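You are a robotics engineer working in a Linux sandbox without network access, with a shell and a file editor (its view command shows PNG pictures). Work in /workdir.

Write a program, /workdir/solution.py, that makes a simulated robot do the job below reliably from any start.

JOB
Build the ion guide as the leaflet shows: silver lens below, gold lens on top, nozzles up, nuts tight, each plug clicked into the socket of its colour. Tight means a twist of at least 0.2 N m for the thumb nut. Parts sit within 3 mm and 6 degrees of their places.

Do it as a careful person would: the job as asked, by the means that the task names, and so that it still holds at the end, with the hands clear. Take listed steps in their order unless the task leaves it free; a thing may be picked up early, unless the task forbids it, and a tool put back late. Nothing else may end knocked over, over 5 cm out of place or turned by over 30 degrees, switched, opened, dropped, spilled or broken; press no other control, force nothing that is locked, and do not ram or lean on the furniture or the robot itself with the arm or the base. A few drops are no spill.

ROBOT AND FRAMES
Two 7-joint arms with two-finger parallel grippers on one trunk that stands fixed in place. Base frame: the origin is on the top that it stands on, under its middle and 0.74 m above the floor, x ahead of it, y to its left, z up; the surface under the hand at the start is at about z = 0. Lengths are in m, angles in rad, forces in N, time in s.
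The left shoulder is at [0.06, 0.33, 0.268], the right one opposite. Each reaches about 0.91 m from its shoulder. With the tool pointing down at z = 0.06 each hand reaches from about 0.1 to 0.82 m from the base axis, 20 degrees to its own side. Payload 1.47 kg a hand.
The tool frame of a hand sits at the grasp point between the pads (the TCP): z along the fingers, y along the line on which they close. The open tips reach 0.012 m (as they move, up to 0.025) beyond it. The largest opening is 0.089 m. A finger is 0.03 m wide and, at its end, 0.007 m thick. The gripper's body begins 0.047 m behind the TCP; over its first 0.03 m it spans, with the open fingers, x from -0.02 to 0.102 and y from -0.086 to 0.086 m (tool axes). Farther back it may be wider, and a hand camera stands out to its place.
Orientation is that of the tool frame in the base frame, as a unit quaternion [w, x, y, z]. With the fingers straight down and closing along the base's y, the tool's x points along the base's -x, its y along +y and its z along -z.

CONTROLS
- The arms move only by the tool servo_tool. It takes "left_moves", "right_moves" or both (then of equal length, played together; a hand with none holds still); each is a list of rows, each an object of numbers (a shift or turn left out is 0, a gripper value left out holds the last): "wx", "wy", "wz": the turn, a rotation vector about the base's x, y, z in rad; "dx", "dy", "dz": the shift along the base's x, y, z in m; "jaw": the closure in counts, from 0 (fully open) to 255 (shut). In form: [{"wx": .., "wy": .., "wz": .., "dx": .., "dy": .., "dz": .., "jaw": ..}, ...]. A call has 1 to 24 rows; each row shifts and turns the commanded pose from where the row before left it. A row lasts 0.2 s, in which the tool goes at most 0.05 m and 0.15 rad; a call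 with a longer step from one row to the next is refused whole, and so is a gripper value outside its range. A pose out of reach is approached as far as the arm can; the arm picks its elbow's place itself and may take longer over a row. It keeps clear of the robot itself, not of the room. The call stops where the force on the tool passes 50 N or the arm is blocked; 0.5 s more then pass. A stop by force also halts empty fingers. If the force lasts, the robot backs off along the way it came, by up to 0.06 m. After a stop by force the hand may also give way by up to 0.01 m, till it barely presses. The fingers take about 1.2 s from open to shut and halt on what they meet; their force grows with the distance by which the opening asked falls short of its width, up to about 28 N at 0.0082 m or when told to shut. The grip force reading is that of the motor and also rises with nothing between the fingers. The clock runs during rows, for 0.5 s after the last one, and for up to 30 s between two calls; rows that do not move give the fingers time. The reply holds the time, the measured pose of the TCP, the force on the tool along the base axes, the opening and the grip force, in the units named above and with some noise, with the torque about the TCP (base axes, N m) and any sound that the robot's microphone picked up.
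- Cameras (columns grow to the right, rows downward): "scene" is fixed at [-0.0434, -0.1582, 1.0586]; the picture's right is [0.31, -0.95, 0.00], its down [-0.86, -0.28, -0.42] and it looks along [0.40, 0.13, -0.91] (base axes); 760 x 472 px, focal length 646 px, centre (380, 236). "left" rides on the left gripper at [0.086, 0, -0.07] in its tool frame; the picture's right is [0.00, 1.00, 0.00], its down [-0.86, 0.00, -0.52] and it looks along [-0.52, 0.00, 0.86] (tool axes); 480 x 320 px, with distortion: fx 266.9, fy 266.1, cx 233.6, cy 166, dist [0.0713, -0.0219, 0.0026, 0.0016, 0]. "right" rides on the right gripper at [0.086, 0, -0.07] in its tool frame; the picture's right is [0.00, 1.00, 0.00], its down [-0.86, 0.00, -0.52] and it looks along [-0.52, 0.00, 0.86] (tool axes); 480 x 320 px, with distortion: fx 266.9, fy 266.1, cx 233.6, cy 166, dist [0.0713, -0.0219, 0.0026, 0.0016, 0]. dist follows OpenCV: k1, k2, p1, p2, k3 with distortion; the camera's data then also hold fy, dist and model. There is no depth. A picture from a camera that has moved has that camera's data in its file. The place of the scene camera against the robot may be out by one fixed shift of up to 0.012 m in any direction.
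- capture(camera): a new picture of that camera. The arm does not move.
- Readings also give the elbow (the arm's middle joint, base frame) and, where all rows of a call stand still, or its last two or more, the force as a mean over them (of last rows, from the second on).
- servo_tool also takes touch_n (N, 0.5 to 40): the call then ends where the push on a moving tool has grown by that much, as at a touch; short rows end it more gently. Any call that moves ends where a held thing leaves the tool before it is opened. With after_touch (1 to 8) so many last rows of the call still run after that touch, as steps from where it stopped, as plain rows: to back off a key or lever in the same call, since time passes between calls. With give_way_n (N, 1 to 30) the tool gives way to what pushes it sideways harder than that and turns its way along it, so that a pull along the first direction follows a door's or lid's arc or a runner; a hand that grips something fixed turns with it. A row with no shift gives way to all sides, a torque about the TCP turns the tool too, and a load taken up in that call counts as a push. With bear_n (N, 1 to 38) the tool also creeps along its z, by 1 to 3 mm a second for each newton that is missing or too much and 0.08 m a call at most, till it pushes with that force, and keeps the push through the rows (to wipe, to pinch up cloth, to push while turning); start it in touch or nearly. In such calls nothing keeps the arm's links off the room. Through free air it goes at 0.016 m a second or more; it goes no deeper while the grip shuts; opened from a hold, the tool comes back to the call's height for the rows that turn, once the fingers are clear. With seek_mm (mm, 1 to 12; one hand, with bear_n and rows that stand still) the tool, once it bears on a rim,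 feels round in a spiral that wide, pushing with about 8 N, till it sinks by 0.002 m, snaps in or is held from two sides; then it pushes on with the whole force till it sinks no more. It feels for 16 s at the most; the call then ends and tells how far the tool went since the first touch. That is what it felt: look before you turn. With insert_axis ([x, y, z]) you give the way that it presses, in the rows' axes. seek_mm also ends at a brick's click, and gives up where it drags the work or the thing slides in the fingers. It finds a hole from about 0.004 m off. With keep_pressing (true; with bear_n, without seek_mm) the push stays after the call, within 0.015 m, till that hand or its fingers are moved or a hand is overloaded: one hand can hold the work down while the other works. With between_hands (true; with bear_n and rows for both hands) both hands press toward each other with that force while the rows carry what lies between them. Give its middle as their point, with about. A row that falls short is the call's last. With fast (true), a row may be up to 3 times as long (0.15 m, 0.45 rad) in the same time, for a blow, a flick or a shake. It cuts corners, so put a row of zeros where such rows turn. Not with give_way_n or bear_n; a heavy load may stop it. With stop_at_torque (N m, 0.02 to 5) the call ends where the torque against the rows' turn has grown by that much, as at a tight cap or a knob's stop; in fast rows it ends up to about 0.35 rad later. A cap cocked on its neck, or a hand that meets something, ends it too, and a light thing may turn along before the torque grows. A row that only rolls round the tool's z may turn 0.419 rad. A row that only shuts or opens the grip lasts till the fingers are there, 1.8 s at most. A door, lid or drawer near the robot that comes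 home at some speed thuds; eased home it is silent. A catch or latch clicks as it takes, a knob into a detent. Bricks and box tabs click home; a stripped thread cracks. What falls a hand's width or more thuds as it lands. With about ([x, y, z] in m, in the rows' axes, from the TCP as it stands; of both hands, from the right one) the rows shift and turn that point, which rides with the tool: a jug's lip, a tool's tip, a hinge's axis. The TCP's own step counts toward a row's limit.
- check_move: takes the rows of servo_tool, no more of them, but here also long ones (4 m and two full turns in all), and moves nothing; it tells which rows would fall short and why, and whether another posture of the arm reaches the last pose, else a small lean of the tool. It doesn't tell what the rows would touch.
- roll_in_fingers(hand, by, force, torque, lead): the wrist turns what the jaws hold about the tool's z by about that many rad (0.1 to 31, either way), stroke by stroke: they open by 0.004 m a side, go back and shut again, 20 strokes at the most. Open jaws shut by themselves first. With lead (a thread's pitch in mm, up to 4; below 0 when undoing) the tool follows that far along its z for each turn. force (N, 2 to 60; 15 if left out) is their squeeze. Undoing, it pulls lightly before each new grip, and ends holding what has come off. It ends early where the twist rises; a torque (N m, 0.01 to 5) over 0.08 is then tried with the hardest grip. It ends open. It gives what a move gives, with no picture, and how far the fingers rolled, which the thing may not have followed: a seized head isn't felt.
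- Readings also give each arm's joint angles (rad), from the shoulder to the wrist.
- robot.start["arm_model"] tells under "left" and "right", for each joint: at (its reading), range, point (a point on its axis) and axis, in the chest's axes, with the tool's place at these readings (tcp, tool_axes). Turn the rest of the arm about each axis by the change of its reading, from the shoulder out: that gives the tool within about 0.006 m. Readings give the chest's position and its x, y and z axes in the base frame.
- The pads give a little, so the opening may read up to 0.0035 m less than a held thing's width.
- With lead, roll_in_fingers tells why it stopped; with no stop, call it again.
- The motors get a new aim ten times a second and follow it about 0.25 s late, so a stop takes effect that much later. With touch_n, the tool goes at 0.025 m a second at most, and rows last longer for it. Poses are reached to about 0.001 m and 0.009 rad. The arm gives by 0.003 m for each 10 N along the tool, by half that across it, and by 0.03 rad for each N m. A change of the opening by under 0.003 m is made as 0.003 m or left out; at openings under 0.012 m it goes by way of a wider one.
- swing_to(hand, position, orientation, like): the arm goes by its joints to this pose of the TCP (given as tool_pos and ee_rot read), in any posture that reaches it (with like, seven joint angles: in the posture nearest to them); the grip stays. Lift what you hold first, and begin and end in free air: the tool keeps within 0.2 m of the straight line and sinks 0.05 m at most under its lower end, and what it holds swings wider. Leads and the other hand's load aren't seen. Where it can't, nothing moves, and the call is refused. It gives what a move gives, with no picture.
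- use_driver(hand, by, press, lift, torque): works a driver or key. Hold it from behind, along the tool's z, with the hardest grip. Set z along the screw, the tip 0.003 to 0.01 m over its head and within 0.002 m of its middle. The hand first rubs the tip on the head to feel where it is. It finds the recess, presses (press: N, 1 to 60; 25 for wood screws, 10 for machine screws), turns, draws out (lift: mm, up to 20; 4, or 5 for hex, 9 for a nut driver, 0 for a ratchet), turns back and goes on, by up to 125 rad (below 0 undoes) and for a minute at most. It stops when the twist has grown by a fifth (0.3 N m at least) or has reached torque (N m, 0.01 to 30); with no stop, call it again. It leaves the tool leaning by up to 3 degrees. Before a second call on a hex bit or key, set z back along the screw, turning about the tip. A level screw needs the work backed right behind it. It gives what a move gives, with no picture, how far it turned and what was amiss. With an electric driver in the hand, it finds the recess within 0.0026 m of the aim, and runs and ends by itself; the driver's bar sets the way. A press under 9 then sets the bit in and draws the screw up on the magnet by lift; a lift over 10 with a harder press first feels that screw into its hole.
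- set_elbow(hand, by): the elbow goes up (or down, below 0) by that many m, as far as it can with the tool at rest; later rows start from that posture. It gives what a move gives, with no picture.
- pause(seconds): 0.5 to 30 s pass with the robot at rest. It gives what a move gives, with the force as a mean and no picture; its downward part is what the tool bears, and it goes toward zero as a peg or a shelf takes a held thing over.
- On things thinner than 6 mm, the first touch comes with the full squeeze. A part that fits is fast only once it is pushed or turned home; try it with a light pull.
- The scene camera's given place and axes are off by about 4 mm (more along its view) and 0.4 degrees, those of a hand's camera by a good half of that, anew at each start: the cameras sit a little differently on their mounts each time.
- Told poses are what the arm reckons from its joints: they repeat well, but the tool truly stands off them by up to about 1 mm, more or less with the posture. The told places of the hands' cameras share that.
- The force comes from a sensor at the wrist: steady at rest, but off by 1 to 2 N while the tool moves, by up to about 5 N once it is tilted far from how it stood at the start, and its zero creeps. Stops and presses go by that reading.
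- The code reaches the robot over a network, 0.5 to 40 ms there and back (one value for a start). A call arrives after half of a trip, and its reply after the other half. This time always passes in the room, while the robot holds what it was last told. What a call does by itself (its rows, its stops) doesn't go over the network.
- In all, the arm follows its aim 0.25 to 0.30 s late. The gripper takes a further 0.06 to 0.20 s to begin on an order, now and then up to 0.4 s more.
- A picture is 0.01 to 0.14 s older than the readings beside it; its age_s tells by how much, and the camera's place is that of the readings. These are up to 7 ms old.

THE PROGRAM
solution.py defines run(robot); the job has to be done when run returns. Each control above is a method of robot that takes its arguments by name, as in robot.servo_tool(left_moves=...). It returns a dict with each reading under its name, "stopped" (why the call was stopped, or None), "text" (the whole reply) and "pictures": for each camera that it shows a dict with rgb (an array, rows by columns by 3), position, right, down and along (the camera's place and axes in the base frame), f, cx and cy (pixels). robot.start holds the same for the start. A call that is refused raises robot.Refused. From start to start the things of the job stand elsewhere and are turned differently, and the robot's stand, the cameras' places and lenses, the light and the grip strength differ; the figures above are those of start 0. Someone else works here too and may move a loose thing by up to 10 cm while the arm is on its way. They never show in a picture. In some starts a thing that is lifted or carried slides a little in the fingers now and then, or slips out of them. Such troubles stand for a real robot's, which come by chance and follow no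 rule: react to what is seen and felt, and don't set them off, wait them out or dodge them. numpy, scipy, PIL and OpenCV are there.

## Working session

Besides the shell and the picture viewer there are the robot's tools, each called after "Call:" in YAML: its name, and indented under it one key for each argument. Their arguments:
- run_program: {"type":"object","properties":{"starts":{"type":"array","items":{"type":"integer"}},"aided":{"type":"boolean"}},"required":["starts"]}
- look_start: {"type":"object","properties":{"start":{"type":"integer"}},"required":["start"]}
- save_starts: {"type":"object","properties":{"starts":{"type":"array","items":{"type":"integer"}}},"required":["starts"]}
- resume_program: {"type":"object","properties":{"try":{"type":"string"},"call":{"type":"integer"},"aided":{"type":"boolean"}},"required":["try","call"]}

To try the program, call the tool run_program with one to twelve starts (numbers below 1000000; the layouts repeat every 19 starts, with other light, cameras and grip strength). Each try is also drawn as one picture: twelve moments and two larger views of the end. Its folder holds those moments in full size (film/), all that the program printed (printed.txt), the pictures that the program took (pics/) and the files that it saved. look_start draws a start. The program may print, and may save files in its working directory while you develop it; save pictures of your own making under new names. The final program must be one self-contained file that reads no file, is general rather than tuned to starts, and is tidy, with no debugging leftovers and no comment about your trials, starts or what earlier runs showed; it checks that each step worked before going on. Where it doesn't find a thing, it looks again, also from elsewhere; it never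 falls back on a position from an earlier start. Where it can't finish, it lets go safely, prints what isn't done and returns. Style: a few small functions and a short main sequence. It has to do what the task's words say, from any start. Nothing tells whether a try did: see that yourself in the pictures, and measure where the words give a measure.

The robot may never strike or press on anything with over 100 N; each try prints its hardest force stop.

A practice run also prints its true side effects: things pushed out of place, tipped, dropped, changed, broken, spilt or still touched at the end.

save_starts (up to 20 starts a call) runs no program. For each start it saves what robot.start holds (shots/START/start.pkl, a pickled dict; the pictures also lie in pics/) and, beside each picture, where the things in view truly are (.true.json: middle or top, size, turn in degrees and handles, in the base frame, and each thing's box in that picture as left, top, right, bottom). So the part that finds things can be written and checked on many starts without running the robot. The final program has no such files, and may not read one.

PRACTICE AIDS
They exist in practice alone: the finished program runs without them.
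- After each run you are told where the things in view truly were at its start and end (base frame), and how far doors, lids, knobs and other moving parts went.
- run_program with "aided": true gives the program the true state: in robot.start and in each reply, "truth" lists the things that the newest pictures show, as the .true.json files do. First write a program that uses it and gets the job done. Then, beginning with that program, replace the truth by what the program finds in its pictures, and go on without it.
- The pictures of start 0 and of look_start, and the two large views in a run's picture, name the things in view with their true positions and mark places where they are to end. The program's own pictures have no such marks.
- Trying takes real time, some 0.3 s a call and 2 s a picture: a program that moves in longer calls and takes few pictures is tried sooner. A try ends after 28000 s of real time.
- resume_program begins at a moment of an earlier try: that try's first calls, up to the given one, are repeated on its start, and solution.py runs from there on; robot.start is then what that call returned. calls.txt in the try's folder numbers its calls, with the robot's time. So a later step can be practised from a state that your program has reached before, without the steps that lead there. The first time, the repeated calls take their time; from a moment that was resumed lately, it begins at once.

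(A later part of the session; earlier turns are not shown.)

```bash
cd /workdir && cat src/d_arm.py src/e_bench.py
```

```text
# ---------------------------------------------------------------- the arms

DOWN, NOWHERE = pitch(np.pi), shift(z=-10)
WIDE_OPEN = 0.0885
TRAVEL_HEIGHT, SWING_HEIGHT = 0.28, 0.25


class Failure(Exception):
    """The job can't be finished."""


class Setback(Exception):
    """A step did not work; it may be tried again."""


class Blocked(Setback):
    """An arm can't take the way that was chosen for it."""


class Missing(Setback):
    """A thing is not where it should be."""

    def __init__(self, thing):
        super().__init__(f"the {thing.kind} is not where it should be")
        self.thing = thing


def pointing(place, yaw, tilt=0.0):
    """A tool pose: the fingers point down, turned by yaw and then tilted about the line on which they close."""
    return shift(*place) @ spin(yaw) @ pitch(tilt) @ DOWN


def tilt_of(tool):
    return np.arctan2(tool[2, 0], -tool[2, 2])


def rows_through(poses, stride):
    """Servo rows, none longer than the stride, along straight lines through some poses."""
    rows = []
    for start, end in zip(poses, poses[1:]):
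        step = np.r_[end[:3, 3] - start[:3, 3], turn_between(start, end)]
        count = int(max(length(step[:3]) / stride, length(step[3:]) / 0.14)) + 1
        rows += [dict(zip(("dx", "dy", "dz", "wx", "wy", "wz"), (step / count).tolist()))] * count
    return rows


class Arm:
    """One arm: its kinematics, the pose that it was last sent to, its readings and its camera."""

    def __init__(self, robot, side):
        self.robot, self.side, self.sign = robot, side, 1 if side == "left" else -1
        model = robot.start["arm_model"][side]
        chest = frame(np.transpose(robot.start["chest axes"]), robot.start["chest position"])
        self.zero, self.limits = np.array(model["at"]), np.array(model["range"]) + [0.06, -0.06]
        self.pivots, self.axes = apply(chest, model["point"]), np.array(model["axis"]) @ chest[:3, :3].T
        self.tool = chest @ frame(Rotation.from_matrix(np.transpose(model["tool_axes"])).as_matrix(), model["tcp"])
        self.note(robot.start)
        self.aim, self.mount = self.pose, inverse(self.pose) @ camera_pose(robot.start["pictures"][side])
        self.parking = self.lookout(45, 0.3)
        self.parked_links = self.links(self.posture(self.parking)[None])
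        self.tint, self.calibrated, self.clicked = None, False, False
        self.load, self.grip, self.as_taken, self.way = None, None, None, None

    def note(self, reply):
        w, *xyz = reply[f"{self.side}_ee_rot"]
        self.pose = frame(Rotation.from_quat([*xyz, w]).as_matrix(), reply[f"{self.side}_tool_pos"])
        self.joints = np.array(reply[f"{self.side}_joint angles"])
        self.opening = reply[f"{self.side}_opening"]
        self.stopped = reply.get("stopped") or ""

    def forward(self, joints):
        """Tool poses, joint places and joint axes for rows of joint angles."""
        pose, pivots, axes = np.tile(np.eye(4), (len(joints), 1, 1)), [], []
        for pivot, axis, angles in zip(self.pivots, self.axes, (joints - self.zero).T):
            pivots.append(pose[:, :3, :3] @ pivot + pose[:, :3, 3])
            axes.append(pose[:, :3, :3] @ axis)
            step = np.tile(np.eye(4), (len(joints), 1, 1))
            step[:, :3, :3] = Rotation.from_rotvec(np.outer(angles, axis)).as_matrix()
            step[:, :3, 3] = pivot - step[:, :3, :3] @ pivot
            pose = pose @ step
        return pose @ self.tool, np.stack(pivots, 1), np.stack(axes, 1)

    def solve(self, targets, joints, free_roll=False):
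        """Joint angles near the given ones for each target pose, and how freely the arm moves there (0: no reach)."""
        for _ in range(40 if free_roll else 15):
            poses, pivots, axes = self.forward(joints)
            turn = Rotation.from_matrix(targets[:, :3, :3] @ poses[:, :3, :3].transpose(0, 2, 1)).as_rotvec()
            error = np.c_[targets[:, :3, 3] - poses[:, :3, 3], 0.3 * turn]
            slopes = np.concatenate([np.cross(axes, poses[:, None, :3, 3] - pivots), 0.3 * axes], 2)
            square = slopes.transpose(0, 2, 1) @ slopes
            if length(error).max() < 0.0005:
                break
            step = (slopes @ np.linalg.solve(square + 2e-4 * np.eye(6), error[..., None]))[..., 0]
            joints = joints + step * 0.4 / np.maximum(np.abs(step).max(1, keepdims=True), 0.4)
            joints[:, :6] = np.clip(joints[:, :6], *self.limits[:6].T)
        if free_roll:
            joints[:, 6] = wrap(joints[:, 6])
        reached = (length(error) < 0.001) & (np.abs(joints[:, 6]) < self.limits[6, 1] - 0.1)
        return joints, reached * np.sqrt(np.abs(np.linalg.eigvalsh(square)[:, 0]))

    def seeds(self, targets, swivels):
        """Postures to start from: the arm faces the wrist's place, with its elbow up or swung aside."""
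        wrists = targets[:, :3, 3] - 0.25 * targets[:, :3, 2] - self.pivots[0]
        facings = np.sign(self.axes[0, 2]) * np.arctan2(wrists[:, 1], wrists[:, 0])
        return np.array([[facing + swivel, 0.6 * abs(swivel) - 0.2, -swivel, 1.9, 0, 1.2, 0]
                         for facing, swivel in zip(facings, swivels)])

    def posture(self, target):
        return self.solve(target[None], self.seeds(target[None], [0]), free_roll=True)[0][0]

    def follow(self, routes, swivels):
        """The postures along each of some routes (rows of poses), and the least ease of motion on it."""
        steps = [self.solve(routes[:, 0], self.seeds(routes[:, 0], swivels), free_roll=True)]
        for poses in routes.swapaxes(0, 1)[1:]:
            steps.append(self.solve(poses, steps[-1][0]))
        postures, ease = zip(*steps)
        return np.stack(postures, 1), np.min(ease, 0)

    def lookout(self, bearing, radius, tilt=0.0, turn=0.0):
        """A pose high over the table, at a bearing (degrees, outward from straight ahead) from the arm's foot."""
        bearing = self.sign * np.radians(bearing)
        place = self.pivots[0, :2] + radius * np.array([np.cos(bearing), np.sin(bearing)])
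        return pointing([*place, 0.33], bearing + self.sign * turn + np.pi, tilt)

    def links(self, joints):
        """Points along the middle of the arm from the shoulder to the wrist, for rows of joint angles."""
        pivots = self.forward(joints)[1][:, [1, 3, 4, 5]]
        share = np.linspace(0.2, 1, 5)[:, None, None, None]
        return (pivots[:, :-1] + share * np.diff(pivots, axis=1)).reshape(-1, 3)

    def command(self, control, **arguments):
        reply = getattr(self.robot, control)(**arguments)
        self.note(reply)
        self.clicked |= bool(re.search("snap|click", str(reply.get("heard"))))
        if self.load and ("left the tool" in self.stopped or self.opening < self.grip.width - 0.005):
            part, self.load, self.aim = self.load, None, self.pose
            part.lose()
            raise Missing(part)
        return reply

    def is_at(self, pose):
        return length(self.pose[:3, 3] - pose[:3, 3]) < 0.003 and length(turn_between(self.pose, pose)) < 0.04

    def move(self, *targets, stride=0.045, **options):
        """Takes the tool along straight lines through the poses; tells whether it went all the way."""
        rows = rows_through([self.aim, *targets], stride)
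        for first in range(0, len(rows), 24):
            self.command("servo_tool", **{f"{self.side}_moves": rows[first:first + 24]}, **options)
            if self.stopped:
                break
        arrived = not self.stopped and self.is_at(targets[-1])
        on_line = shift(z=self.pose[2, 3] - targets[-1][2, 3]) @ targets[-1]
        self.aim = targets[-1] if arrived else on_line if self.is_at(on_line) else self.pose
        return arrived

    def go(self, *targets, **options):
        if not self.move(*targets, **options):
            raise Blocked(f"the {self.side} hand did not get through")

    def could_go(self, *targets):
        reply = self.robot.check_move(**{f"{self.side}_moves": rows_through([self.aim, *targets], 1.0)})
        return f"{self.side} hand would fall short" not in reply

    def lower(self, depth, force, speed=0.025):
        """Goes straight down until it feels a push; tells how far it came."""
        start = self.aim[2, 3]
        self.move(shift(z=-depth) @ self.aim, stride=0.045 if speed >= 0.025 else 0.2 * speed, touch_n=force)
        return start - self.pose[2, 3]

    def seek(self, force):
        """Feels round for a hole from where it touches, and pushes in; tells how far it sank."""
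        start = self.pose[2, 3]
        self.command("servo_tool", **{f"{self.side}_moves": [{}, {}]}, bear_n=force, seek_mm=3, insert_axis=[0, 0, -1])
        self.aim = self.pose
        return start - self.pose[2, 3]

    def swing(self, target, joints=None):
        x, y, z, w = Rotation.from_matrix(target[:3, :3]).as_quat().tolist()
        try:
            self.command("swing_to", hand=self.side, position=target[:3, 3].tolist(), orientation=[w, x, y, z],
                         like=(self.posture(target) if joints is None else joints).tolist())
        except self.robot.Refused:
            return False
        self.aim = target if self.is_at(target) else self.pose
        if self.stopped:
            raise Blocked(f"the {self.side} arm met something")
        return self.is_at(target)

    def set_jaws(self, opening):
        closure = int(np.clip(round((WIDE_OPEN - opening) / 0.000346), 0, 255))
        self.command("servo_tool", **{f"{self.side}_moves": [{"jaw": closure}]})

    def look(self):
        self.command("pause", seconds=0.5)
        picture = self.robot.capture(camera=self.side)["pictures"][self.side]
        blockers = [(ROBOT_FEET, UPRIGHT), (fingers(round(1000 * self.opening)), self.pose)]
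        view = View(picture, self.pose, self.mount, blockers)
        if self.tint is not None:
            view.balance(self.tint)
        return view


# ---------------------------------------------------------------- what stands where

class Thing:
    """A thing on the table; its pose is kept relative to the thing or hand that carries it, if any."""

    def __init__(self, kind, pose=NOWHERE, carrier=None):
        self.kind, self.shape = kind, SHAPES[kind]
        self.mounted, self.strayed, self.bound_for, self.missed_at, self.detours = False, False, None, [], 0
        self.put(pose, carrier)

    def put(self, pose, carrier=None):
        self.carrier, self.offset = carrier, inverse(carrier.pose) @ pose if carrier else pose

    @property
    def pose(self):
        return self.carrier.pose @ self.offset if self.carrier else self.offset

    @property
    def lost(self):
        return self.pose[2, 3] < -1

    def lose(self):
        self.strayed = True
        self.missed_at.append(self.pose)
        self.put(NOWHERE)

    @contextlib.contextmanager
    def supposed_at(self, pose):
        kept = self.carrier, self.offset
        self.put(pose)
        try:
            yield
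        finally:
            self.carrier, self.offset = kept


class Bench:
    """The two arms, the things on the table, and the ways that turned out to be blocked."""

    def __init__(self, robot):
        self.arms = [Arm(robot, side) for side in ("left", "right")]
        self.things = [Thing(kind) for kind in STOCK]
        self.dead_ends, self.plans, self.last_way, self.regrip = [], {}, None, False
        self.leaflet, self.flange, self.rack, self.stand = (self.all(kind)[0] for kind in FIXTURES)
        self.survey_turns = itertools.cycle((0.0, 0.7, -0.7))
        self.things += [Thing("rod", self.rack.pose @ slot, self.rack) for slot in RACK_SLOTS]

    def other(self, arm):
        return self.arms[arm is self.arms[0]]

    def all(self, kind, mounted=False):
        return [thing for thing in self.things if thing.kind == kind and thing.mounted == mounted]

    def bodies(self, *left_out):
        """The robot's feet, then the wall and all that stands on the table, as (shape, pose)."""
        standing = (thing for thing in self.things if thing not in left_out and thing.carrier not in self.arms)
        return [(ROBOT_FEET, UPRIGHT), (WALL, shift(*self.leaflet.pose[:3, 3])),
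                *((thing.shape, thing.pose) for thing in standing if not thing.lost)]

    def free_slots(self, part):
        """The free poses in which a rod can stand in the rack, or a plug in its stand."""
        holder, slots = (self.rack, RACK_SLOTS) if part.kind == "rod" else (self.stand, STAND_SLOTS)
        feet = [other.pose[:3, 3] for other in self.things if other not in (part, holder)]
        slots = [holder.pose @ slot for slot in slots]
        return [slot for slot in slots if all(length(slot[:3, 3] - foot) > 0.02 for foot in feet)]

    def recall(self, owner, pose, plan):
        """Works out a plan that depends on a pose only once, until the plans are cleared."""
        key = owner, *pose.round(3).flat
        if key not in self.plans:
            self.plans[key] = plan()
        return self.plans[key]

    def misgiving(self, arm, tool):
        """How much a tool pose is like those that failed before; 1 or more rules it out."""
        return sum(max(1.2 - length(turn_between(tool, way.tool)) / 0.5, 0) for way in self.dead_ends
                   if arm is way.arm and length(tool[:3, 3] - way.tool[:3, 3]) < 0.04)

    def start_afresh(self, trouble):
        """When no way is left, gives those that failed before another chance."""
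        error = Blocked(trouble) if self.dead_ends else Failure(trouble)
        self.dead_ends, self.last_way = [], None
        raise error

    def travel(self, arm, target, joints=None):
        """Swings an arm to a pose high over the table, with the other arm out of its way."""
        other = self.other(arm)
        for low in (hand for hand in self.arms if hand.aim[2, 3] < SWING_HEIGHT):
            low.go(shift(z=TRAVEL_HEIGHT - low.aim[2, 3]) @ low.aim, touch_n=15)
        if not other.is_at(other.parking):
            other.swing(other.parking)
        if not (arm.swing(target, joints) or arm.swing(arm.parking) and arm.swing(target, joints)):
            raise Blocked(f"the {arm.side} arm found no way")
```

```bash
cd /workdir && cat src/f_plan.py src/g_look.py
```

```text
# ---------------------------------------------------------------- choosing how to hold and where to reach

# A part's width, the height on its axis where the pads close, how far the fingertips may reach below that,
# the hand's best and greatest tilt at the part's seat, and the number of turns that leave the part the same.
Hold = collections.namedtuple("Hold", "width height depths best_tilt most_tilt symmetry")
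LENS_HOLD = Hold(0.050, 0.002, (0.006, 0.0025), 0.0, 0.1, 2)
PLUG_HOLD = Hold(0.014, 0.022, (0.0058,), -0.6, 0.85, 24)
HOLDS = {
    "silver lens": LENS_HOLD, "gold lens": LENS_HOLD, "red plug": PLUG_HOLD, "blue plug": PLUG_HOLD,
    "yoke": Hold(0.050, 0.005, (0.004,), 0.0, 0.1, 2),
    "spacer": Hold(0.017, 0.006, (0.005,), 0.8, 0.85, 48),
    "rod": Hold(0.008, 0.104, (0.004,), 0.0, 0.2, 24),
    "nut": Hold(0.027, 0.014, (0.008,), 0.0, 0.85, 24),
}
TILTS = (0.0, 0.3, -0.3, 0.6, -0.6, -0.68, 0.8, -0.8, 0.97, -0.97)
# How much wider than a part the fingers open, to take it (as a rule, in a tight spot, round a pillar) and to let go.
SPARE, TIGHT_SPARE, WIDE_SPARE, RELEASE_OPENING = 0.014, 0.007, 0.075, 0.008
HOVER, SHOVE, AMPLE_ROOM = 0.05, 0.08, 0.008
MAST = (-0.02, 0.0)
PILLARS = [((0.06, 0.33), 0.2), ((0.06, -0.33), 0.2), (MAST, 0.14)]
BENDS = [(1.0, 0.0), (0.78, 0.0), (0.85, 0.7)]

# The tool's pose in the part's frame, the width that is held, whether the part can be mounted that way,
# and the number of turns about the part's axis that serve as well.
Grip = collections.namedtuple("Grip", "cost pose width fits_seat symmetry")
# One way to a part: the part's pose, the tool's pose there, the route down to it and the posture at its top.
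Reach = collections.namedtuple("Reach", "cost arm grip opening pose tool route joints")


def is_overturned_lens(part):
    return part.shape is LENS and part.pose[2, 2] < 0


def holding_points(part):
    """Where a part can be held: (drawback, point, turn of the hand, width, depths).
    A drawback of 1 is a makeshift, which serves only to set the part down elsewhere."""
    hold, lies = HOLDS[part.kind], abs(part.pose[2, 2]) < 0.95
    point, yaws = np.array([0, 0, hold.height]), (0, np.pi)[:1 + lies]
    if part.kind == "rod" and abs(part.pose[2, 2]) < 0.7:
        return [(1, [0, 0, 0.075], yaw, 0.016, (0.007,)) for yaw in yaws]
    points = [(0, point, yaw, hold.width, hold.depths) for yaw in yaws if not is_overturned_lens(part)]
    if part.kind in PLUGS and lies:
        points += [(0.5, point + [0, 0, 0.006], yaw, hold.width, hold.depths) for yaw in yaws]
    if hold.symmetry == 2:
        points += [(1, point + [x, 0, 0], 0, hold.width, hold.depths) for x in (-0.028, 0.028)]
    elif abs(part.pose[2, 2]) < 0.1:
        points += [(1, part.shape.middle, yaw + np.pi / 2, 2 * part.shape.extent[2], hold.depths) for yaw in yaws]
    return points


def level_axes(pose):
    """Axes that share a pose's y and have z up: along its own z if that is nearly upright."""
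    up = pose[:3, 2] * np.sign(pose[2, 2]) if abs(pose[2, 2]) > 0.9 else [0, 0, 1]
    ahead = np.cross(pose[:3, 1], up)
    ahead /= length(ahead)
    return frame(np.c_[ahead, pose[:3, 1], np.cross(ahead, pose[:3, 1])])


def grips(part):
    """The grips that can take a part as it rests; a tilted pad has its lowest corner under the point that is held."""
    hold, level = HOLDS[part.kind], level_axes(part.pose)
    makeshift_tilt = max(TILTS) * is_overturned_lens(part)
    for drawback, point, yaw, width, depths in holding_points(part):
        for tilt, depth in itertools.product(TILTS, depths):
            side, corner = np.copysign(0.015, tilt), max(1 - abs(tilt) / 0.8, 0) ** 2
            pose = (inverse(part.pose) @ shift(*apply(part.pose, point)) @ level @ spin(yaw)
                    @ pointing([side * corner, 0, -depth], 0, tilt) @ shift(side, 0, -fingertip(width)))
            seat_tilt = tilt_of(pose)
            fits_seat = drawback < 1 and abs(seat_tilt) < hold.most_tilt
            cost = 1.5 * abs(seat_tilt - hold.best_tilt) if fits_seat else 1 + abs(tilt - makeshift_tilt)
            yield Grip(cost + drawback + 2 * depths.index(depth), pose, width, fits_seat, hold.symmetry)


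def pushes(part, heading):
    """The grips that put the shut fingers behind a part, with their side or their lowest edge toward a heading."""
    behind = shift(*apply(part.pose, part.shape.middle)) @ spin(heading)
    back, _, bottom = apply(inverse(behind) @ part.pose, part.shape.skin).min(0)
    for yaw, tilt in itertools.product(turns(4), TILTS[:5]):
        if np.cos(yaw) * tilt > -0.1:
            tool = (behind @ pointing([back - 0.02, 0, bottom + 0.002], yaw, tilt)
                    @ shift(0.015 * np.sign(tilt), 0, -fingertip(0)))
            yield Grip(abs(tilt), inverse(part.pose) @ tool, 0.0, False, 1)


def alike(pose, grip):
    """The poses in which a part looks the same and can be held from above with level jaws."""
    poses = np.array([pose @ spin(angle) for angle in turns(grip.symmetry)])
    slope = np.abs(poses[:, 2, 1])
    return poses[((poses @ grip.pose)[:, 2, 2] < -0.5) & (slope < slope.min() + 0.1)]


def hand_gap(tool, openings, bodies):
    """The room that is left round the hand in a pose, up to what is ample; below zero it does not fit there."""
    jaws, gap = [fingers(round(1000 * opening)) for opening in openings], AMPLE_ROOM
    lowest = [apply(tool, shape.skin)[:, 2].min() for shape in (HAND, *jaws)]
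    if lowest[0] < 0.004 or min(lowest) < -0.001:
        return -1.0
    for shape, margin in zip((HAND, *jaws), (0.004, 0.0006, 0.0006)):
        if gap > 0:
            gap = clearance(shape, tool, bodies, gap + margin) - margin
    return gap


def crowding(tool, opening):
    """Grows from 0 to 1 as the hand nears the robot itself; at 1 the robot won't go there."""
    jaws = fingers(round(1000 * opening))
    return 1 - min(clearance(shape, tool, [(ROBOT_BERTH, UPRIGHT)], 0.05) for shape in (HAND, jaws)) / 0.05


def hand_fits(tool, opening, bodies):
    return hand_gap(tool, [opening], bodies) > 0 and crowding(tool, opening) < 1


def is_hidden(point, eye, bodies):
    return any(shape.hides(apply(inverse(pose), eye), apply(inverse(pose), [point]))[0] for shape, pose in bodies)


def berthed(pose, share=1.0):
    """The nearest pose that is well away from the robot's own pillars."""
    for pillar, berth in PILLARS:
        away = pose[:2, 3] - pillar
        pose = shift(*away * max(share * berth / length(away) - 1, 0)) @ pose
    return pose


def hemmed_in(pose):
    """How much closer a pose is to one of the robot's pillars than is comfortable."""
    return length((berthed(pose) - pose)[:2, 3])


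def route_to(tool, height, share=0.0, righting=0.0):
    """Five poses from a height down to a tool pose. With a share of the berth round the robot's pillars,
    the hand comes down that far out, with some of its tilt righted, and then goes in along its fingers."""
    righted = pitch(-righting * tilt_of(tool) / 3)
    hover = tool @ shift(z=-HOVER) @ righted if share else shift(z=HOVER) @ tool
    corner = berthed(hover, share) @ righted @ righted
    return np.array([*(shift(z=share * (height - corner[2, 3])) @ corner for share in (1, 0.5, 0)), hover, tool])


def is_upright(route):
    return np.allclose(route[0, :2, 3], route[-1, :2, 3])


def waypoints(route):
    return [*route[:-1], *map(halfway, route, route[1:])]


def way_is_free(bench, part, way, postures, bodies):
    """Whether the arm's links, its hand and the part that it carries keep clear of everything on a way."""
    points, tools = way.arm.links(postures), waypoints(way.route)
    carried = [] if is_upright(way.route) else tools @ inverse(way.grip.pose)
    return (points[:, 2].min() > 0.08 and length(points[:, :2] - MAST).min() > 0.1
            and length(points[:, None] - bench.other(way.arm).parked_links).min() > 0.15
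            and all(shape.distance(apply(inverse(pose), points)).min() > 0.095 for shape, pose in bodies[1:])
            and all(hand_fits(tool, way.opening, bodies) for tool in tools)
            and all(clearance(part.shape, pose, bodies) > 0 for pose in carried))


def reach(bench, arm, part, pose, grip, spare, slides=(0.0,)):
    """The best way for an arm to a part in a pose, or None. The hand is open by `spare` there;
    where it has no room, it may stop short by one of the slides."""
    bodies, poses, opening = bench.bodies(part), alike(pose, grip), min(grip.width + spare, WIDE_OPEN)
    if not len(poses):
        return None
    hang = (poses[0] @ grip.pose)[2, 3] - apply(pose, part.shape.skin)[:, 2].min()
    height = TRAVEL_HEIGHT + max(HOLDS[part.kind].height, hang - 0.025)
    bends = BENDS if spare != RELEASE_OPENING and hemmed_in(pose) else [()]
    routes = [route_to(tool, height, *bend) for bend in bends for tool in poses @ grip.pose]
    swivels, routes = np.repeat([0, -0.7, 0.7], len(routes)), np.array(3 * routes)
    postures, ease = arm.follow(routes, swivels)
    costs, best = 0.1 / np.maximum(ease, 1e-3) + np.abs(swivels) + 5 * spare + (spare == TIGHT_SPARE), None
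    for i in np.argsort(costs)[:np.count_nonzero(ease > 0.04)]:
        if best and best.cost < costs[i] + 0.3:
            break
        for slide in slides:
            tool = shift(z=slide) @ routes[i, -1]
            gap = hand_gap(tool, (grip.width, opening), bodies)
            if gap > 0:
                risks = crowding(tool, opening), bench.misgiving(arm, tool)
                hidden = is_hidden(apply(pose, part.shape.middle), (tool @ arm.mount)[:3, 3], bodies)
                cost = costs[i] + 10 * slide + 1 - gap / AMPLE_ROOM + 2 * sum(risks) + hidden
                route = route_to(tool, height) if slide else routes[i]
                way = Reach(cost, arm, grip, opening, poses[i % len(poses)], tool, route, postures[i, 0])
                better = not best or cost < best.cost
                if better and max(risks) < 1 and way_is_free(bench, part, way, postures[i], bodies):
                    best = way
                break
    return best


def takings(bench, part, options, seat=None):
    """The reaches that can take a part with one of the grips, the better grips first; with a seat, only those
    that lead on to it. Close to a pillar, wide open fingers may pass on either side of it."""
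    spares = [SPARE, *[WIDE_SPARE] * int(hemmed_in(part.pose) > 0.06), *[TIGHT_SPARE] * part.strayed]
    for grip, arm in itertools.product(sorted(options, key=lambda grip: grip.cost), bench.arms):
        leave = None if seat is None else way_to_seat(bench, arm, part, grip, seat)
        if seat is None or leave:
            if take := cheapest(filter(None, (reach(bench, arm, part, part.pose, grip, spare) for spare in spares))):
                yield take._replace(cost=take.cost + grip.cost + (leave.cost if leave else 0))


def way_to_seat(bench, arm, part, grip, seat):
    """The best reach that brings a part, held in a grip, to its seat or far down the studs, or None."""
    slides = np.arange(0, max((STUD_TOP - 0.055 - seat[2, 3]) * (part.kind in ON_STUDS), 0.001), 0.008)
    plan = functools.partial(reach, bench, arm, part, seat, grip, RELEASE_OPENING, slides)
    return bench.recall((arm, part), grip.pose, plan) if grip.fits_seat else None


def taking_for_seat(bench, part, seat):
    """The best reach that takes a part so that it can go straight to its seat, or None."""
    best = None
    for take in takings(bench, part, grips(part), seat):
        if best and best.cost < take.grip.cost + 2:
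            break
        best = cheapest(filter(None, (best, take)))
    return best


def free_spots(bench, part):
    """Resting poses for a part on the bare table, the roomiest and easiest to reach first."""
    points = grid(np.arange(0.14, 0.45, 0.02), np.arange(-0.36, 0.37, 0.02), 0.005).reshape(-1, 3)
    room = np.min([shape.distance(apply(inverse(pose), points)) for shape, pose in bench.bodies(part)], 0)
    merit = np.minimum(room - part.shape.radius, 0.06) - 0.1 * length(points - [0.3, 0, 0])
    for pillar, berth in PILLARS:
        merit -= 0.4 * np.maximum(berth + 0.05 - length(points[:, :2] - pillar), 0)
    for _ in range(8):
        best = merit.argmax()
        for rest, _, angles in RESTS[part.kind] * bool(room[best] > part.shape.radius + 0.005):
            if apply(rest, part.shape.skin)[:, 2].min() < 0.001:
                yield from (shift(*points[best, :2]) @ spin(angle) @ rest for angle in angles[::len(angles) // 6 or 1])
        merit[length(points - points[best]) < 0.07] = -1


def propped(pose):
    """The pose of a lens that stands on one end, leaning so that it tips over into the given pose."""
    return pose @ shift(-LENS.extent[0]) @ pitch(-1.19) @ shift(LENS.extent[0])


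def ways_aside(bench, arm, part, grip, seat):
    """The reaches that set a part, held in a grip, on a free spot; with a seat, only spots that lead on to it."""
    tips_over = part.shape is LENS and grip.pose[2, 2] > 0 and seat is not None
    slots, spots = bench.free_slots(part) if part.kind in ("rod", *PLUGS) else [], list(free_spots(bench, part))
    for spot in slots + spots if part.kind == "rod" else spots + slots:
        with part.supposed_at(spot):
            onward = None if seat is None else bench.recall(part, spot, lambda: taking_for_seat(bench, part, seat))
        pose = propped(spot) if tips_over else spot
        if (seat is None or onward) and (leave := reach(bench, arm, part, pose, grip, RELEASE_OPENING)):
            yield leave._replace(cost=leave.cost + (onward.cost if onward else 0))


def cheapest(ways, among=8):
    return min(itertools.islice(ways, among), key=lambda way: way.cost, default=None)


def taking_for_detour(bench, part, seat):
    """A reach that takes a part so that it can be set down where it is better to take, or None."""
    takes = sorted(itertools.islice(takings(bench, part, grips(part)), 12), key=lambda take: take.cost)
    for goal, take in itertools.product((seat, None)[:1 + (part.detours < 3)], takes):
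        if any(ways_aside(bench, take.arm, part, take.grip, goal)):
            return take._replace(grip=take.grip._replace(fits_seat=False))
    return None


def shovings(bench, part):
    """The reaches from which a part that can't be taken can be pushed to where it can, each with its push."""
    bodies, across = bench.bodies(part), part.pose[:2, 1]
    for heading in np.arctan2(across[1], across[0]) + turns(8 if part.shape.radius < 0.03 else 4):
        path = [shift(run * np.cos(heading), run * np.sin(heading)) for run in np.linspace(0, SHOVE, 5)[1:]]
        with part.supposed_at(path[-1] @ part.pose):
            onward = next(takings(bench, part, grips(part)), None)
        if not onward or any(clearance(part.shape, step @ part.pose, bodies) < 0 for step in path):
            continue
        for grip, arm in itertools.product(pushes(part, heading), bench.arms):
            way = reach(bench, arm, part, part.pose, grip, 0.0)
            if way and all(hand_fits(step @ way.tool, way.opening, bodies) for step in path):
                yield way._replace(cost=way.cost + grip.cost + onward.cost), path[-1]


# ---------------------------------------------------------------- looking

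# Bearing, distance, tilt and turn of a hand for each picture of a look over the table.
LOOKOUTS = [(90, 0.24, 0.05, 0), (38, 0.38, 0.3, 0), (-5, 0.43, 0.45, 0), (-38, 0.47, 0.45, 0),
            (-35, 0.28, 0.1, 0), (-68, 0.22, 0, 0), (-55, 0.27, 0.2, 1.0), (20, 0.27, 0.05, 0)]

# How far a pose may be off before a fit: shifts along and turns about x, y and z.
ON_TABLE = (0.004, 0.004, 0.0003, 0.002, 0.002, 0.1)
ASKEW = (0.004, 0.004, 0.006, 0.15, 0.15, 0.1)
FROM_ASIDE = (0.004, 0.004, 0.001, 0.003, 0.003, 0.05)
ON_SEAT = (0.0004, 0.0004, 0.004, 0.01, 0.01, 0.01)
IN_FINGERS = (0.001, 0.0002, 0.001, 0.003, 0.015, 0.003)
SLID_IN_FINGERS = (0.003, 0.0002, 0.005, 0.003, 0.1, 0.003)
CAMERA_AND_FLANGE = (0.0025, 0.0025, 0.005, 0.004, 0.004, 0.004, 0.005, 0.005, 0.0002, 0.05)
NUDGES = [(0, 0), (0.004, 0), (-0.004, 0), (0, 0.004), (0, -0.004)]


def measure(bench, thing, guess, views, doubt=ON_TABLE):
    """A thing's pose as the views show it, and how well its edges and its paint agree with them (0 to 1)."""
    with thing.supposed_at(guess):
        views = [view.behind(bench.bodies(thing)[1:]) for view in views]
    pose, share = refine(thing.shape, guess, views, doubt)
    if thing.shape is LENS and pose[2, 2] < 0:
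        share *= 0.88  # a lens's plain underside has no faint edges, so it fits too easily
    return pose, share * paint_share(thing.kind, pose, views)


def settled(shape, pose, bodies):
    """A pose, raised or lowered by a few mm if the shape then rests on the table or on the bodies."""
    trials = [shift(z=rise) @ pose for rise in np.arange(-0.007, 0.008, 0.001)]
    free = [min(apply(trial, shape.skin)[:, 2].min(), clearance(shape, trial, bodies)) > -0.0005 for trial in trials]
    return next((trial for trial, below, here in zip(trials[1:], free, free[1:]) if here and not below), pose)


def turned_over(shape, pose):
    """The pose of a part that rests the other way round, with its main body in the same place."""
    centre = shape.solids[0, :3] if shape is LENS else shape.solids[1, :3] if abs(pose[2, 2]) < 0.7 else shape.middle
    return pose @ shift(*centre) @ UPSIDE_DOWN @ shift(*-centre)


def best_fit(bench, thing, guess, views):
    """Like measure, but tries a part with unlike ends both ways round, and one that has strayed also askew."""
    fits = [measure(bench, thing, guess, views)]
    if thing.kind in PLUGS or thing.strayed and (thing.kind == "nut" or thing.shape is LENS):
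        fits.append(measure(bench, thing, turned_over(thing.shape, guess), views))
    pose, quality = max(fits, key=lambda fit: fit[1])
    if thing.strayed and thing.kind in HOLDS and len(views) > 1 and quality > 0.05:
        askew, askew_quality = measure(bench, thing, pose, views, ASKEW)
        if askew_quality > quality + 0.08:
            return settled(thing.shape, askew, bench.bodies(thing)), askew_quality
    return pose, quality


def measure_held(bench, arm, views):
    """Corrects where the held part sits in the fingers; it takes clear signs to believe that it has slid."""
    part, views = arm.load, [view.behind(bench.bodies()[1:]) for view in views]

    def fit(offset, doubt, handicap=0.0, swing=0.0):
        pads = shift(*apply(offset, [0, 0, HOLDS[part.kind].height]))
        rest = pitch(swing) @ inverse(pads) @ offset
        v, share = align(part.shape, views, lambda w, view: inverse(view.mount) @ pads @ twist(w) @ rest,
                         doubt, reaches=(10, 5, 2.5, 1.5))
        return share - handicap, pads @ twist(v) @ rest

    slid = shift(*-0.006 * arm.pose[2, :3]) @ arm.as_taken
    fits = [fit(arm.as_taken, IN_FINGERS), fit(part.offset, IN_FINGERS), fit(slid, SLID_IN_FINGERS, 0.17),
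            *(fit(arm.as_taken, SLID_IN_FINGERS, 0.17, swing) for swing in (0, 0.14, -0.14))]
    share, part.offset = max(fits, key=lambda fit: fit[0])
    if share < 0.15:
        raise Setback(f"the {part.kind} does not sit in the fingers as it should")
    return share


def survey(bench, arm, turn):
    views = []
    if arm.opening < WIDE_OPEN - 0.01 and arm.aim[2, 3] > SWING_HEIGHT:
        arm.set_jaws(WIDE_OPEN)
    for bearing, radius, tilt, own_turn in LOOKOUTS:
        with contextlib.suppress(Blocked):
            bench.travel(arm, arm.lookout(bearing, radius, tilt, own_turn + turn))
            views.append(arm.look())
    if arm.tint is None:
        arm.tint = table_tint(views)
        for view in views:
            view.balance(arm.tint)
    return views


def best_views(views, thing, pose):
    points = apply(pose, thing.shape.skin[::5])
    merits = [view.sees(points).mean() / length(view.camera[:3, 3] - points.mean(0)) for view in views]
    return [views[i] for i in np.argsort(merits)[-3:]]


def may_rest(bench, part, pose):
    """Whether a part may be in a pose: nothing of its size is there, and something bears it."""
    middle, others = apply(pose, part.shape.middle), [other for other in bench.things if other is not part]
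    for other in (other for other in others if other.shape.radius < 1.5 * part.shape.radius):
        if length((middle - apply(other.pose, other.shape.middle)) * [1, 1, 1 if other.mounted else 0.5]) < 0.012:
            return False
    gap = min(apply(pose, part.shape.skin)[:, 2].min(), clearance(part.shape, pose, bench.bodies(part)))
    return gap < 0.003 or part.shape is LENS and abs(pose[2, 3] - TRAY_HEIGHT) < 0.001


def guesses(bench, thing, views):
    """Poses in which a thing may be, as (how likely, pose)."""
    bodies, rests = bench.bodies(thing), RESTS[thing.kind]
    anywhere = thing.strayed and thing.kind in HOLDS
    for (rest, z, angles), ledge in itertools.product(rests, LEDGES + STACK_LEDGES) if anywhere else [(rests[0], 0)]:
        rest = shift(z=ledge) @ rest, z + ledge, angles
        region = (BACK_OF_TABLE if thing is bench.leaflet else TABLE_TOP if ledge in LEDGES
                  else bench.flange.pose[:2, 3] + [[-0.14], [0.14]])
        for score, pose in candidates(thing.kind, rest, views, region, bodies[1:], 3 + len(bench.all(thing.kind))):
            pose = settled(thing.shape, pose, bodies) if ledge else pose
            sunk = clearance(thing.shape, pose, bodies) < -0.006
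            if thing.kind not in HOLDS or may_rest(bench, thing, pose) and not sunk:
                yield score, pose
    if anywhere and thing.bound_for is not None:
        for rise in np.arange(0, STUD_TOP - thing.bound_for[2, 3], 0.006) if thing.kind in ON_STUDS else (0, 0.004):
            yield 0.5, shift(z=rise) @ thing.bound_for
    if anywhere and thing.kind == "rod":
        for slot in bench.free_slots(thing):
            yield from ((0.5, slot @ lean) for lean in [UPRIGHT, *LEANING_IN_BORE])


def locate(bench, thing, views):
    """Finds a thing in the views, unless they show that it has stayed where it was."""
    def fit(score, guess):
        pose, quality = best_fit(bench, thing, guess, best_views(views, thing, guess))
        misses = sum(length((pose - missed)[:3, 3]) < 0.01 for missed in thing.missed_at)
        unlikely = thing.kind in HOLDS and thing.strayed and not may_rest(bench, thing, pose)
        return np.sqrt(score * quality) * 0.8 ** min(misses, 3) * 0.5 ** unlikely, pose

    if thing.kind in PLUGS:
        views = [view.without_paint(apply(bench.flange.pose, ROUND_SOCKETS[thing.kind])) for view in views]
    least = 0.15 if thing.lost else max(0.25, fit(1.0, thing.pose)[0])
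    if least < 0.45:
        merit, pose = max((fit(*guess) for guess in guesses(bench, thing, views)), key=lambda f: f[0], default=(0, 0))
        if merit > least:
            thing.put(level_across(pose) if thing.kind in HOLDS and HOLDS[thing.kind].symmetry > 2 else pose)


def level_across(pose):
    """The pose of a round part, turned about its axis until its y is level."""
    return pose @ spin(np.arctan2(pose[2, 1], pose[2, 0]))


def search(bench, views, wanted):
    """Looks over the table, from new places each time, until the wanted things are found."""
    for attempt in range(3):
        if attempt or not views:
            turn = next(bench.survey_turns)
            views += [view for arm in bench.arms if not arm.load for view in survey(bench, arm, turn)]
        for thing in wanted:
            locate(bench, thing, views)
        if not any(thing.lost for thing in wanted):
            return
    raise Failure("not found: " + ", ".join(thing.kind for thing in wanted if thing.lost))


def calibrate(bench, arm):
    """Finds how a hand's camera truly sits, from pictures of the flange taken all round."""
    flange, views = bench.flange, []
    toward = flange.pose[:2, 3] - arm.pivots[0, :2]
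    middle = [*(arm.pivots[0, :2] + toward * np.clip(length(toward), 0.28, 0.52) / length(toward)), 0.23]
    facing = np.arctan2(toward[1], toward[0]) + np.pi
    bench.travel(arm, shift(z=0.06) @ pointing(middle, facing - 2.36))
    for turn, aside, tilt in ((-2.36, 0, 0), (-0.79, 0, 0), (0, -0.06, 0), (0, 0, -0.4), (0, 0, 0.4),
                              (0.79, 0, 0), (1.57, 0.06, 0), (2.36, 0, 0)):
        arm.move(pointing(middle, facing + turn) @ shift(0, aside, -0.05 * tilt) @ pitch(tilt) @ shift(0.12 * tilt))
        views.append(arm.look())
    arm.move(shift(z=0.06) @ arm.aim)
    v, share = align(flange.shape, views,
                     lambda w, view: inverse(view.camera @ twist(w[:6])) @ shift(*w[6:9]) @ flange.pose @ spin(w[9]),
                     CAMERA_AND_FLANGE, reaches=(10, 6, 4, 2.5, 1.5, 1.5))
    if share < 0.5:
        raise Missing(flange)
    arm.mount[:], arm.calibrated = arm.mount @ twist(v[:6]), True
    flange.put(shift(*v[6:9]) @ flange.pose @ spin(v[9]))


def get_to_know(bench):
    """Finds the flange, calibrates the cameras on it and finds everything else."""
    views = []
    search(bench, views, [bench.leaflet, bench.flange])
    for arm in reversed(bench.arms):
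        if not arm.calibrated:
            calibrate(bench, arm)
    search(bench, views, bench.things)
    return True
```

```bash
cd /workdir && cat src/h_skills.py src/i_main.py
```

```text
# ---------------------------------------------------------------- handling

# Where to try an entry (mm along and across the camera's line of sight, along which it judges least well).
HOPS = sorted(itertools.product(range(4, -5, -1), (0, 0.9, -0.9, 1.8, -1.8)),
              key=lambda hop: hop[0] ** 2 + 3 * hop[1] ** 2)[:25]
PIN_LENGTH, BORE_LENGTH, PLUG_FORCES = 0.009, 0.012, (28, 38)
THREAD_PITCH, NUT_HOME, NUT_TORQUE, LEAST_TORQUE = 0.001, 0.160, 0.35, 0.26


def come_over(bench, way):
    arm, bench.last_way = way.arm, way
    bench.travel(arm, way.route[0], way.joints)
    if not arm.load:
        arm.set_jaws(way.opening)
    if not arm.could_go(*way.route[2:], *way.route[3::-1]):
        raise Blocked(f"the {arm.side} arm can't get down there")
    arm.way = way


def back_out(arm):
    """Leaves the work by the route on which the hand came; where that is barred, it first edges away from the robot."""
    for _ in range(3 if arm.way else 0):
        route = arm.way.route
        nearest = length(route[:, :3, 3] - arm.aim[:3, 3]).argmin()
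        rise = shift(z=max(route[0, 2, 3] - arm.aim[2, 3], 0)) @ arm.aim
        if arm.move(*[rise] if is_upright(route) else route[:max(nearest, 1)][::-1]) or not hemmed_in(arm.aim):
            break
        away = (berthed(arm.aim) - arm.aim)[:2, 3]
        arm.move(shift(*0.02 * away / length(away), 0.005) @ arm.aim, touch_n=10)
    arm.way = None


def reach_round(bench, part, way):
    """Puts the open fingers round a part, after a close look at it."""
    arm, (corner, hover) = way.arm, way.route[2:4]
    snug = min(hand_gap(tool, [way.opening], bench.bodies(part)) for tool in waypoints(way.route)) < 0.005
    come_over(bench, way)
    arm.go(corner, hover, **{"touch_n": 15} if snug else {})
    views = [arm.look()]
    fits = (best_fit(bench, part, shift(*nudge) @ way.pose, views) for nudge in NUDGES)
    pose, quality = max(fits, key=lambda fit: fit[1])
    if quality < 0.3:
        raise Missing(part)
    part.put(pose, part.carrier)
    if length(turn_between(pose, way.pose)) > 0.3:
        raise Setback(f"the {part.kind} lies otherwise than it seemed")
    tool = pose @ way.grip.pose
    arm.go(pose @ inverse(way.pose) @ halfway(hover, way.tool))
    if not arm.move(tool, touch_n=7) and not arm.is_at(tool):
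        raise Setback(f"something is in the way of the {part.kind}")


def pick(bench, part, way):
    arm = way.arm
    reach_round(bench, part, way)
    arm.set_jaws(0)
    if abs(arm.opening - way.grip.width) > 0.003:
        raise Missing(part)
    arm.as_taken = inverse(way.grip.pose)
    arm.as_taken[[0, 2], 3] = (inverse(arm.pose) @ part.pose)[[0, 2], 3]
    arm.load, arm.grip, part.carrier, part.offset = part, way.grip, arm, arm.as_taken
    back_out(arm)


def shove(bench, part, way, push):
    """Pushes a part over the table with the side of a finger."""
    arm = way.arm
    reach_round(bench, part, way)
    start, part.detours = arm.aim, part.detours + 1
    arm.move(push @ start, touch_n=10)
    arm.move(start)
    raise Missing(part)


def release(arm, pose, carrier=None):
    """Lets go of the held part, which then has a given pose, and backs out."""
    part, arm.load = arm.load, None
    part.put(pose, carrier)
    arm.set_jaws(arm.opening + RELEASE_OPENING)
    back_out(arm)


def set_down(bench, way):
    """Sets the held part on the table, into the rack or into the stand; one that tips over has to be found again."""
    arm, part = way.arm, way.arm.load
    come_over(bench, way)
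    arm.go(shift(z=HOVER) @ way.tool)
    if part.kind in ("rod", *PLUGS) and way.pose[2, 2] > 0.9:
        holder, depth = (bench.rack, BORE_LENGTH) if part.kind == "rod" else (bench.stand, PIN_LENGTH)
        slot = inverse(holder.pose) @ way.pose
        steady(bench, arm, [arm.look()], holder)
        feel_in(bench, arm, holder, shift(z=depth) @ slot)
        lead_down(arm, (holder.pose @ slot @ inverse(part.offset))[2, 3])
        release(arm, holder.pose @ slot)
    else:
        arm.lower(HOVER + 0.002, 6)
        release(arm, way.pose)
    part.detours += 1
    if 0.1 < abs(way.pose[2, 2]) < 0.9:
        raise Missing(part)


def remeasure(bench, thing, views, held=None):
    """Measures the flange, the rack or a mounted part anew; what stands on the table is taken to stand level."""
    views, guess = [view.behind([(held.shape, view.tool @ held.offset)] if held else []) for view in views], thing.pose
    if not thing.carrier:
        guess = shift(*guess[:2, 3]) @ spin(np.arctan2(guess[1, 0], guess[0, 0]))
    pose, quality = measure(bench, thing, guess, views, FROM_ASIDE)
    if quality < 0.2:
        raise Missing(thing)
    thing.put(pose, thing.carrier)


def steady(bench, arm, views, anchor):
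    """Measures the held part, for good, and the thing that is to take it."""
    measure_held(bench, arm, views)
    arm.as_taken = arm.load.offset
    remeasure(bench, anchor, views, arm.load)


def sight(bench, arm, over):
    """Measures the flange and the held part from both sides of a pose over the studs."""
    views = []
    for side in (-0.04, 0.04):
        arm.go(over @ shift(y=side))
        views.append(arm.look())
    steady(bench, arm, views, bench.flange)
    arm.go(over)


def aside(tool, hop):
    across = tool[:3, 1]
    return shift(*0.001 * (hop[0] * np.cross(across, [0, 0, 1]) + hop[1] * across)) @ tool


def feel_in(bench, arm, anchor, entry):
    """Lowers the held part into its entry, a pose on the anchor; where it meets a rim, it tries a little aside."""
    part, is_socket = arm.load, arm.load.kind in PLUGS and anchor is bench.flange

    def hover(height):
        return shift(z=height) @ anchor.pose @ entry @ inverse(part.offset)

    arm.go(hover(0.008))
    for count, hop in enumerate(HOPS):
        if count % 8 == 0 or part.kind == "rod":
            views = [arm.look()]
            measure_held(bench, arm, views)
            if anchor is not bench.flange and count % 8 == 0:
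                remeasure(bench, anchor, views, part)
        arm.go(aside(hover(0.004), hop))
        if arm.lower(0.010, 6, speed=0.01) > 0.008 or is_socket and count % 8 == 1 and arm.seek(PLUG_FORCES[0]) > 0.005:
            return
        arm.go(shift(z=0.005) @ arm.aim)
    raise Setback(f"the {part.kind} does not go in")


def lead_down(arm, bottom):
    """Leads the held part down its studs or its hole until the tool is at a height; eases it past what it meets."""
    line = arm.aim
    for count, hop in enumerate(HOPS[:7]):
        if count:
            arm.go(aside(shift(z=arm.aim[2, 3] + 0.003 - line[2, 3]) @ line, hop))
        arm.lower(arm.aim[2, 3] - bottom + 0.002, 10)
        if arm.pose[2, 3] < bottom + 0.003:
            return
    raise Setback(f"the {arm.load.kind} does not go down")


def click_in(arm, bottom):
    for force in PLUG_FORCES:
        if not arm.clicked:
            arm.lower(arm.aim[2, 3] - bottom + 0.014, force, speed=0.01)
    if not arm.clicked:
        raise Setback(f"the {arm.load.kind} does not click in")


def inspect(bench, arm, part, leeway):
    """Looks at a part that was just mounted, slantwise from above; tells how much higher it sits than it should."""
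    across = arm.aim[:3, 1]
    arm.move(pointing([*part.pose[:2, 3], TRAVEL_HEIGHT], np.arctan2(-across[0], across[1])) @ shift(0.06))
    views = [arm.look()]
    remeasure(bench, bench.flange, views)
    pose, quality = measure(bench, part, part.pose, views, ON_SEAT)
    if quality < 0.2 or abs(pose[2, 3] - part.pose[2, 3]) > leeway:
        raise Missing(part)
    return pose[2, 3] - part.pose[2, 3]


def mount(bench, way, anchor):
    """Brings the held part to its seat, as far down as the hand has room, and lets go."""
    arm, part = way.arm, way.arm.load
    seat, height = inverse(anchor.pose) @ way.pose, way.pose[2, 3]
    seated, part.bound_for = way.pose @ way.grip.pose, way.pose
    come_over(bench, way)
    sight(bench, arm, shift(z=STUD_TOP + 0.02 - height) @ seated)
    arm.clicked = False
    feel_in(bench, arm, anchor, shift(z=STUD_TOP - height if part.kind in ON_STUDS else PIN_LENGTH) @ seat)
    bottom = (anchor.pose @ seat @ inverse(part.offset) + way.tool - seated)[2, 3]
    (click_in if part.kind in PLUGS else lead_down)(arm, bottom)
    release(arm, anchor.pose @ seat, anchor)
    if part.kind not in PLUGS:
        inspect(bench, arm, part, 0.005)
    part.mounted = True


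def screw(bench, nut, height):
    """Screws a nut down to a height over the flange's foot; tells whether it came tight before that."""
    way = cheapest(takings(bench, nut, [next(grips(nut))]))
    if not way:
        raise Setback("a nut can't be reached")
    arm, tight = way.arm, False
    reach_round(bench, nut, way)
    for _ in range(6):
        angle = (nut.offset[2, 3] - height) / THREAD_PITCH * 2 * np.pi
        if tight or angle < 1:
            break
        reply = arm.command("roll_in_fingers", hand=arm.side, by=min(angle, 20), lead=1000 * THREAD_PITCH,
                            torque=NUT_TORQUE)
        nut.offset = shift(z=-THREAD_PITCH * reply.get("fingers rolled", 0) / (2 * np.pi)) @ nut.offset
        slip = re.search(r"at about ([0-9.]+) N m", arm.stopped)
        arm.aim, tight = arm.pose, float(slip[1]) > LEAST_TORQUE if slip else "twist" in arm.stopped
    back_out(arm)
    if (lag := inspect(bench, arm, nut, 0.009)) > 0.004:
        nut.offset = shift(z=lag) @ nut.offset
    return tight and nut.offset[2, 3] < NUT_HOME + 0.003


def tighten(bench):
    """Runs both nuts down and tightens them by turns: one alone would tip the upper yoke over on the rods."""
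    nuts = bench.all("nut", mounted=True)
    for _ in range(6):
        height = min(max(nut.offset[2, 3] for nut in nuts) - 0.0013, NUT_HOME + 0.0005)
        if all([screw(bench, nut, min(height, nut.offset[2, 3] - 0.0005)) for nut in nuts]):
            return True
    raise Failure("the nuts do not come tight")


# ---------------------------------------------------------------- the job

def at(x, y, z):
    return shift(x / 1000, y / 1000, z / 1000)


# The leaflet's steps: a part, the thing that takes it, and its seat on that thing (mm).
STEPS = [
    ("red plug", "flange", at(-SOCKET_X, SOCKET_Y, 19)), ("blue plug", "flange", at(SOCKET_X, SOCKET_Y, 19)),
    ("silver lens", "flange", at(0, 0, 18)),
    *(("spacer", "flange", at(x, 0, 22)) for x in (-STUD_X, STUD_X)),
    ("yoke", "flange", at(0, 0, 34)),
    *(("rod", "yoke", at(x, y, 1)) for x, y in ROD_HOLES),
    ("yoke", "flange", at(0, 0, 134)),
    *(("spacer", "flange", at(x, 0, 144)) for x in (-STUD_X, STUD_X)),
    ("gold lens", "flange", at(0, 0, 156)),
    *(("nut", "flange", at(x, 0, 166)) for x in (-STUD_X, STUD_X)),
]
ATTEMPTS = 24


def fetch(bench, kind, seat):
    """Picks up a part of a kind, if possible so that it can go straight to its seat; gives the arm that holds it."""
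    parts = [part for part in bench.all(kind) if part.strayed] or bench.all(kind)
    for plan, part in itertools.product((taking_for_seat, taking_for_detour), parts):
        if way := plan(bench, part, seat):
            pick(bench, part, way)
            return way.arm
    part = min(parts, key=lambda part: len(part.missed_at))
    if part.strayed and part.detours < 6:
        if choice := min(shovings(bench, part), key=lambda choice: choice[0].cost, default=None):
            shove(bench, part, *choice)
    if len(part.missed_at) < 3:
        raise Missing(part)
    bench.start_afresh(f"no {kind} can be reached")


def install(bench, kind, anchor_kind, seat):
    """Moves a part of a kind to its seat, or to where it is better to take; tells whether the seat is filled."""
    anchor = bench.all(anchor_kind, mounted=anchor_kind != "flange")[0]
    goal, bench.plans = anchor.pose @ seat, {}
    for part in bench.all(kind):
        if kind not in PLUGS and length((part.pose - goal)[:3, 3]) < 0.004 and part.carrier not in bench.arms:
            part.put(goal, anchor)
            part.mounted = True
            return True
    arm = next((arm for arm in bench.arms if arm.load), None) or fetch(bench, kind, goal)
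    holding, bench.plans = (bench, arm, arm.load, arm.grip), {}
    direct = way_to_seat(*holding, goal)
    if not direct or bench.regrip:
        if way := cheapest(ways_aside(*holding, goal)) or cheapest(ways_aside(*holding, None)):
            set_down(bench, way)
            return False
    if not direct:
        bench.start_afresh(f"there is no place for the {kind}")
    mount(bench, direct, anchor)
    return True


def recover(bench, setback):
    """Gets the hands clear, notes what not to try again, and looks for what has gone astray."""
    missing = isinstance(setback, Missing)
    bench.regrip = type(setback) is Setback and any(arm.load for arm in bench.arms)
    if bench.last_way and not (missing and setback.thing.lost):
        bench.dead_ends.append(bench.last_way)
    bench.last_way = None
    if missing:
        (bench.flange if setback.thing.mounted else setback.thing).lose()
    for arm in bench.arms:
        if arm.way and not arm.load and arm.opening < arm.way.opening - 0.003:
            arm.set_jaws(arm.way.opening)
        back_out(arm)
    loose = [thing for thing in bench.things if not thing.mounted and thing.carrier not in bench.arms]
    if any(thing.strayed and thing.lost for thing in loose):
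        search(bench, [], loose)


def persist(bench, task, *arguments):
    """Works at a task until it tells that it is done."""
    setback = None
    bench.dead_ends.clear()
    for _ in range(ATTEMPTS):
        try:
            bench.regrip = False
            if setback:
                recover(bench, setback)
            if task(bench, *arguments):
                return
            setback = None
        except Setback as error:
            setback = error
    raise Failure(str(setback or "too many attempts"))


def put_away(bench, arm):
    """Sets the held part on a free spot, if need be just as it is held."""
    bench.dead_ends.clear()
    for way in itertools.islice(ways_aside(bench, arm, arm.load, arm.grip, None), 4):
        with contextlib.suppress(Blocked):
            return set_down(bench, way)
        back_out(arm)
    over = shift(*(next(free_spots(bench, arm.load)) - arm.load.pose)[:2, 3]) @ arm.aim
    arm.move(over)
    arm.lower(over[2, 3], 6)
    release(arm, arm.load.pose)
    arm.move(over)


def leave_off(bench):
    """Sets down what is still held and takes the hands clear."""
    for arm in sorted(bench.arms, key=lambda arm: not arm.way and not arm.load):
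        for _ in range(3):
            with contextlib.suppress(Setback):
                back_out(arm)
                if arm.load:
                    put_away(bench, arm)
                arm.swing(arm.parking)
                break


def run(robot):
    bench = Bench(robot)
    for arm in bench.arms:
        arm.move(shift(z=0.34 - arm.aim[2, 3]) @ arm.aim)
    try:
        persist(bench, get_to_know)
        for step in STEPS:
            persist(bench, install, *step)
        persist(bench, tighten)
    except (Failure, robot.Refused) as failure:
        loose = [thing.kind for thing in bench.things if thing.kind in HOLDS and not thing.mounted]
        print(f"Not finished: {failure}. Not mounted: {', '.join(loose) or 'nothing'}. The nuts are not both tight.")
    leave_off(bench)
```

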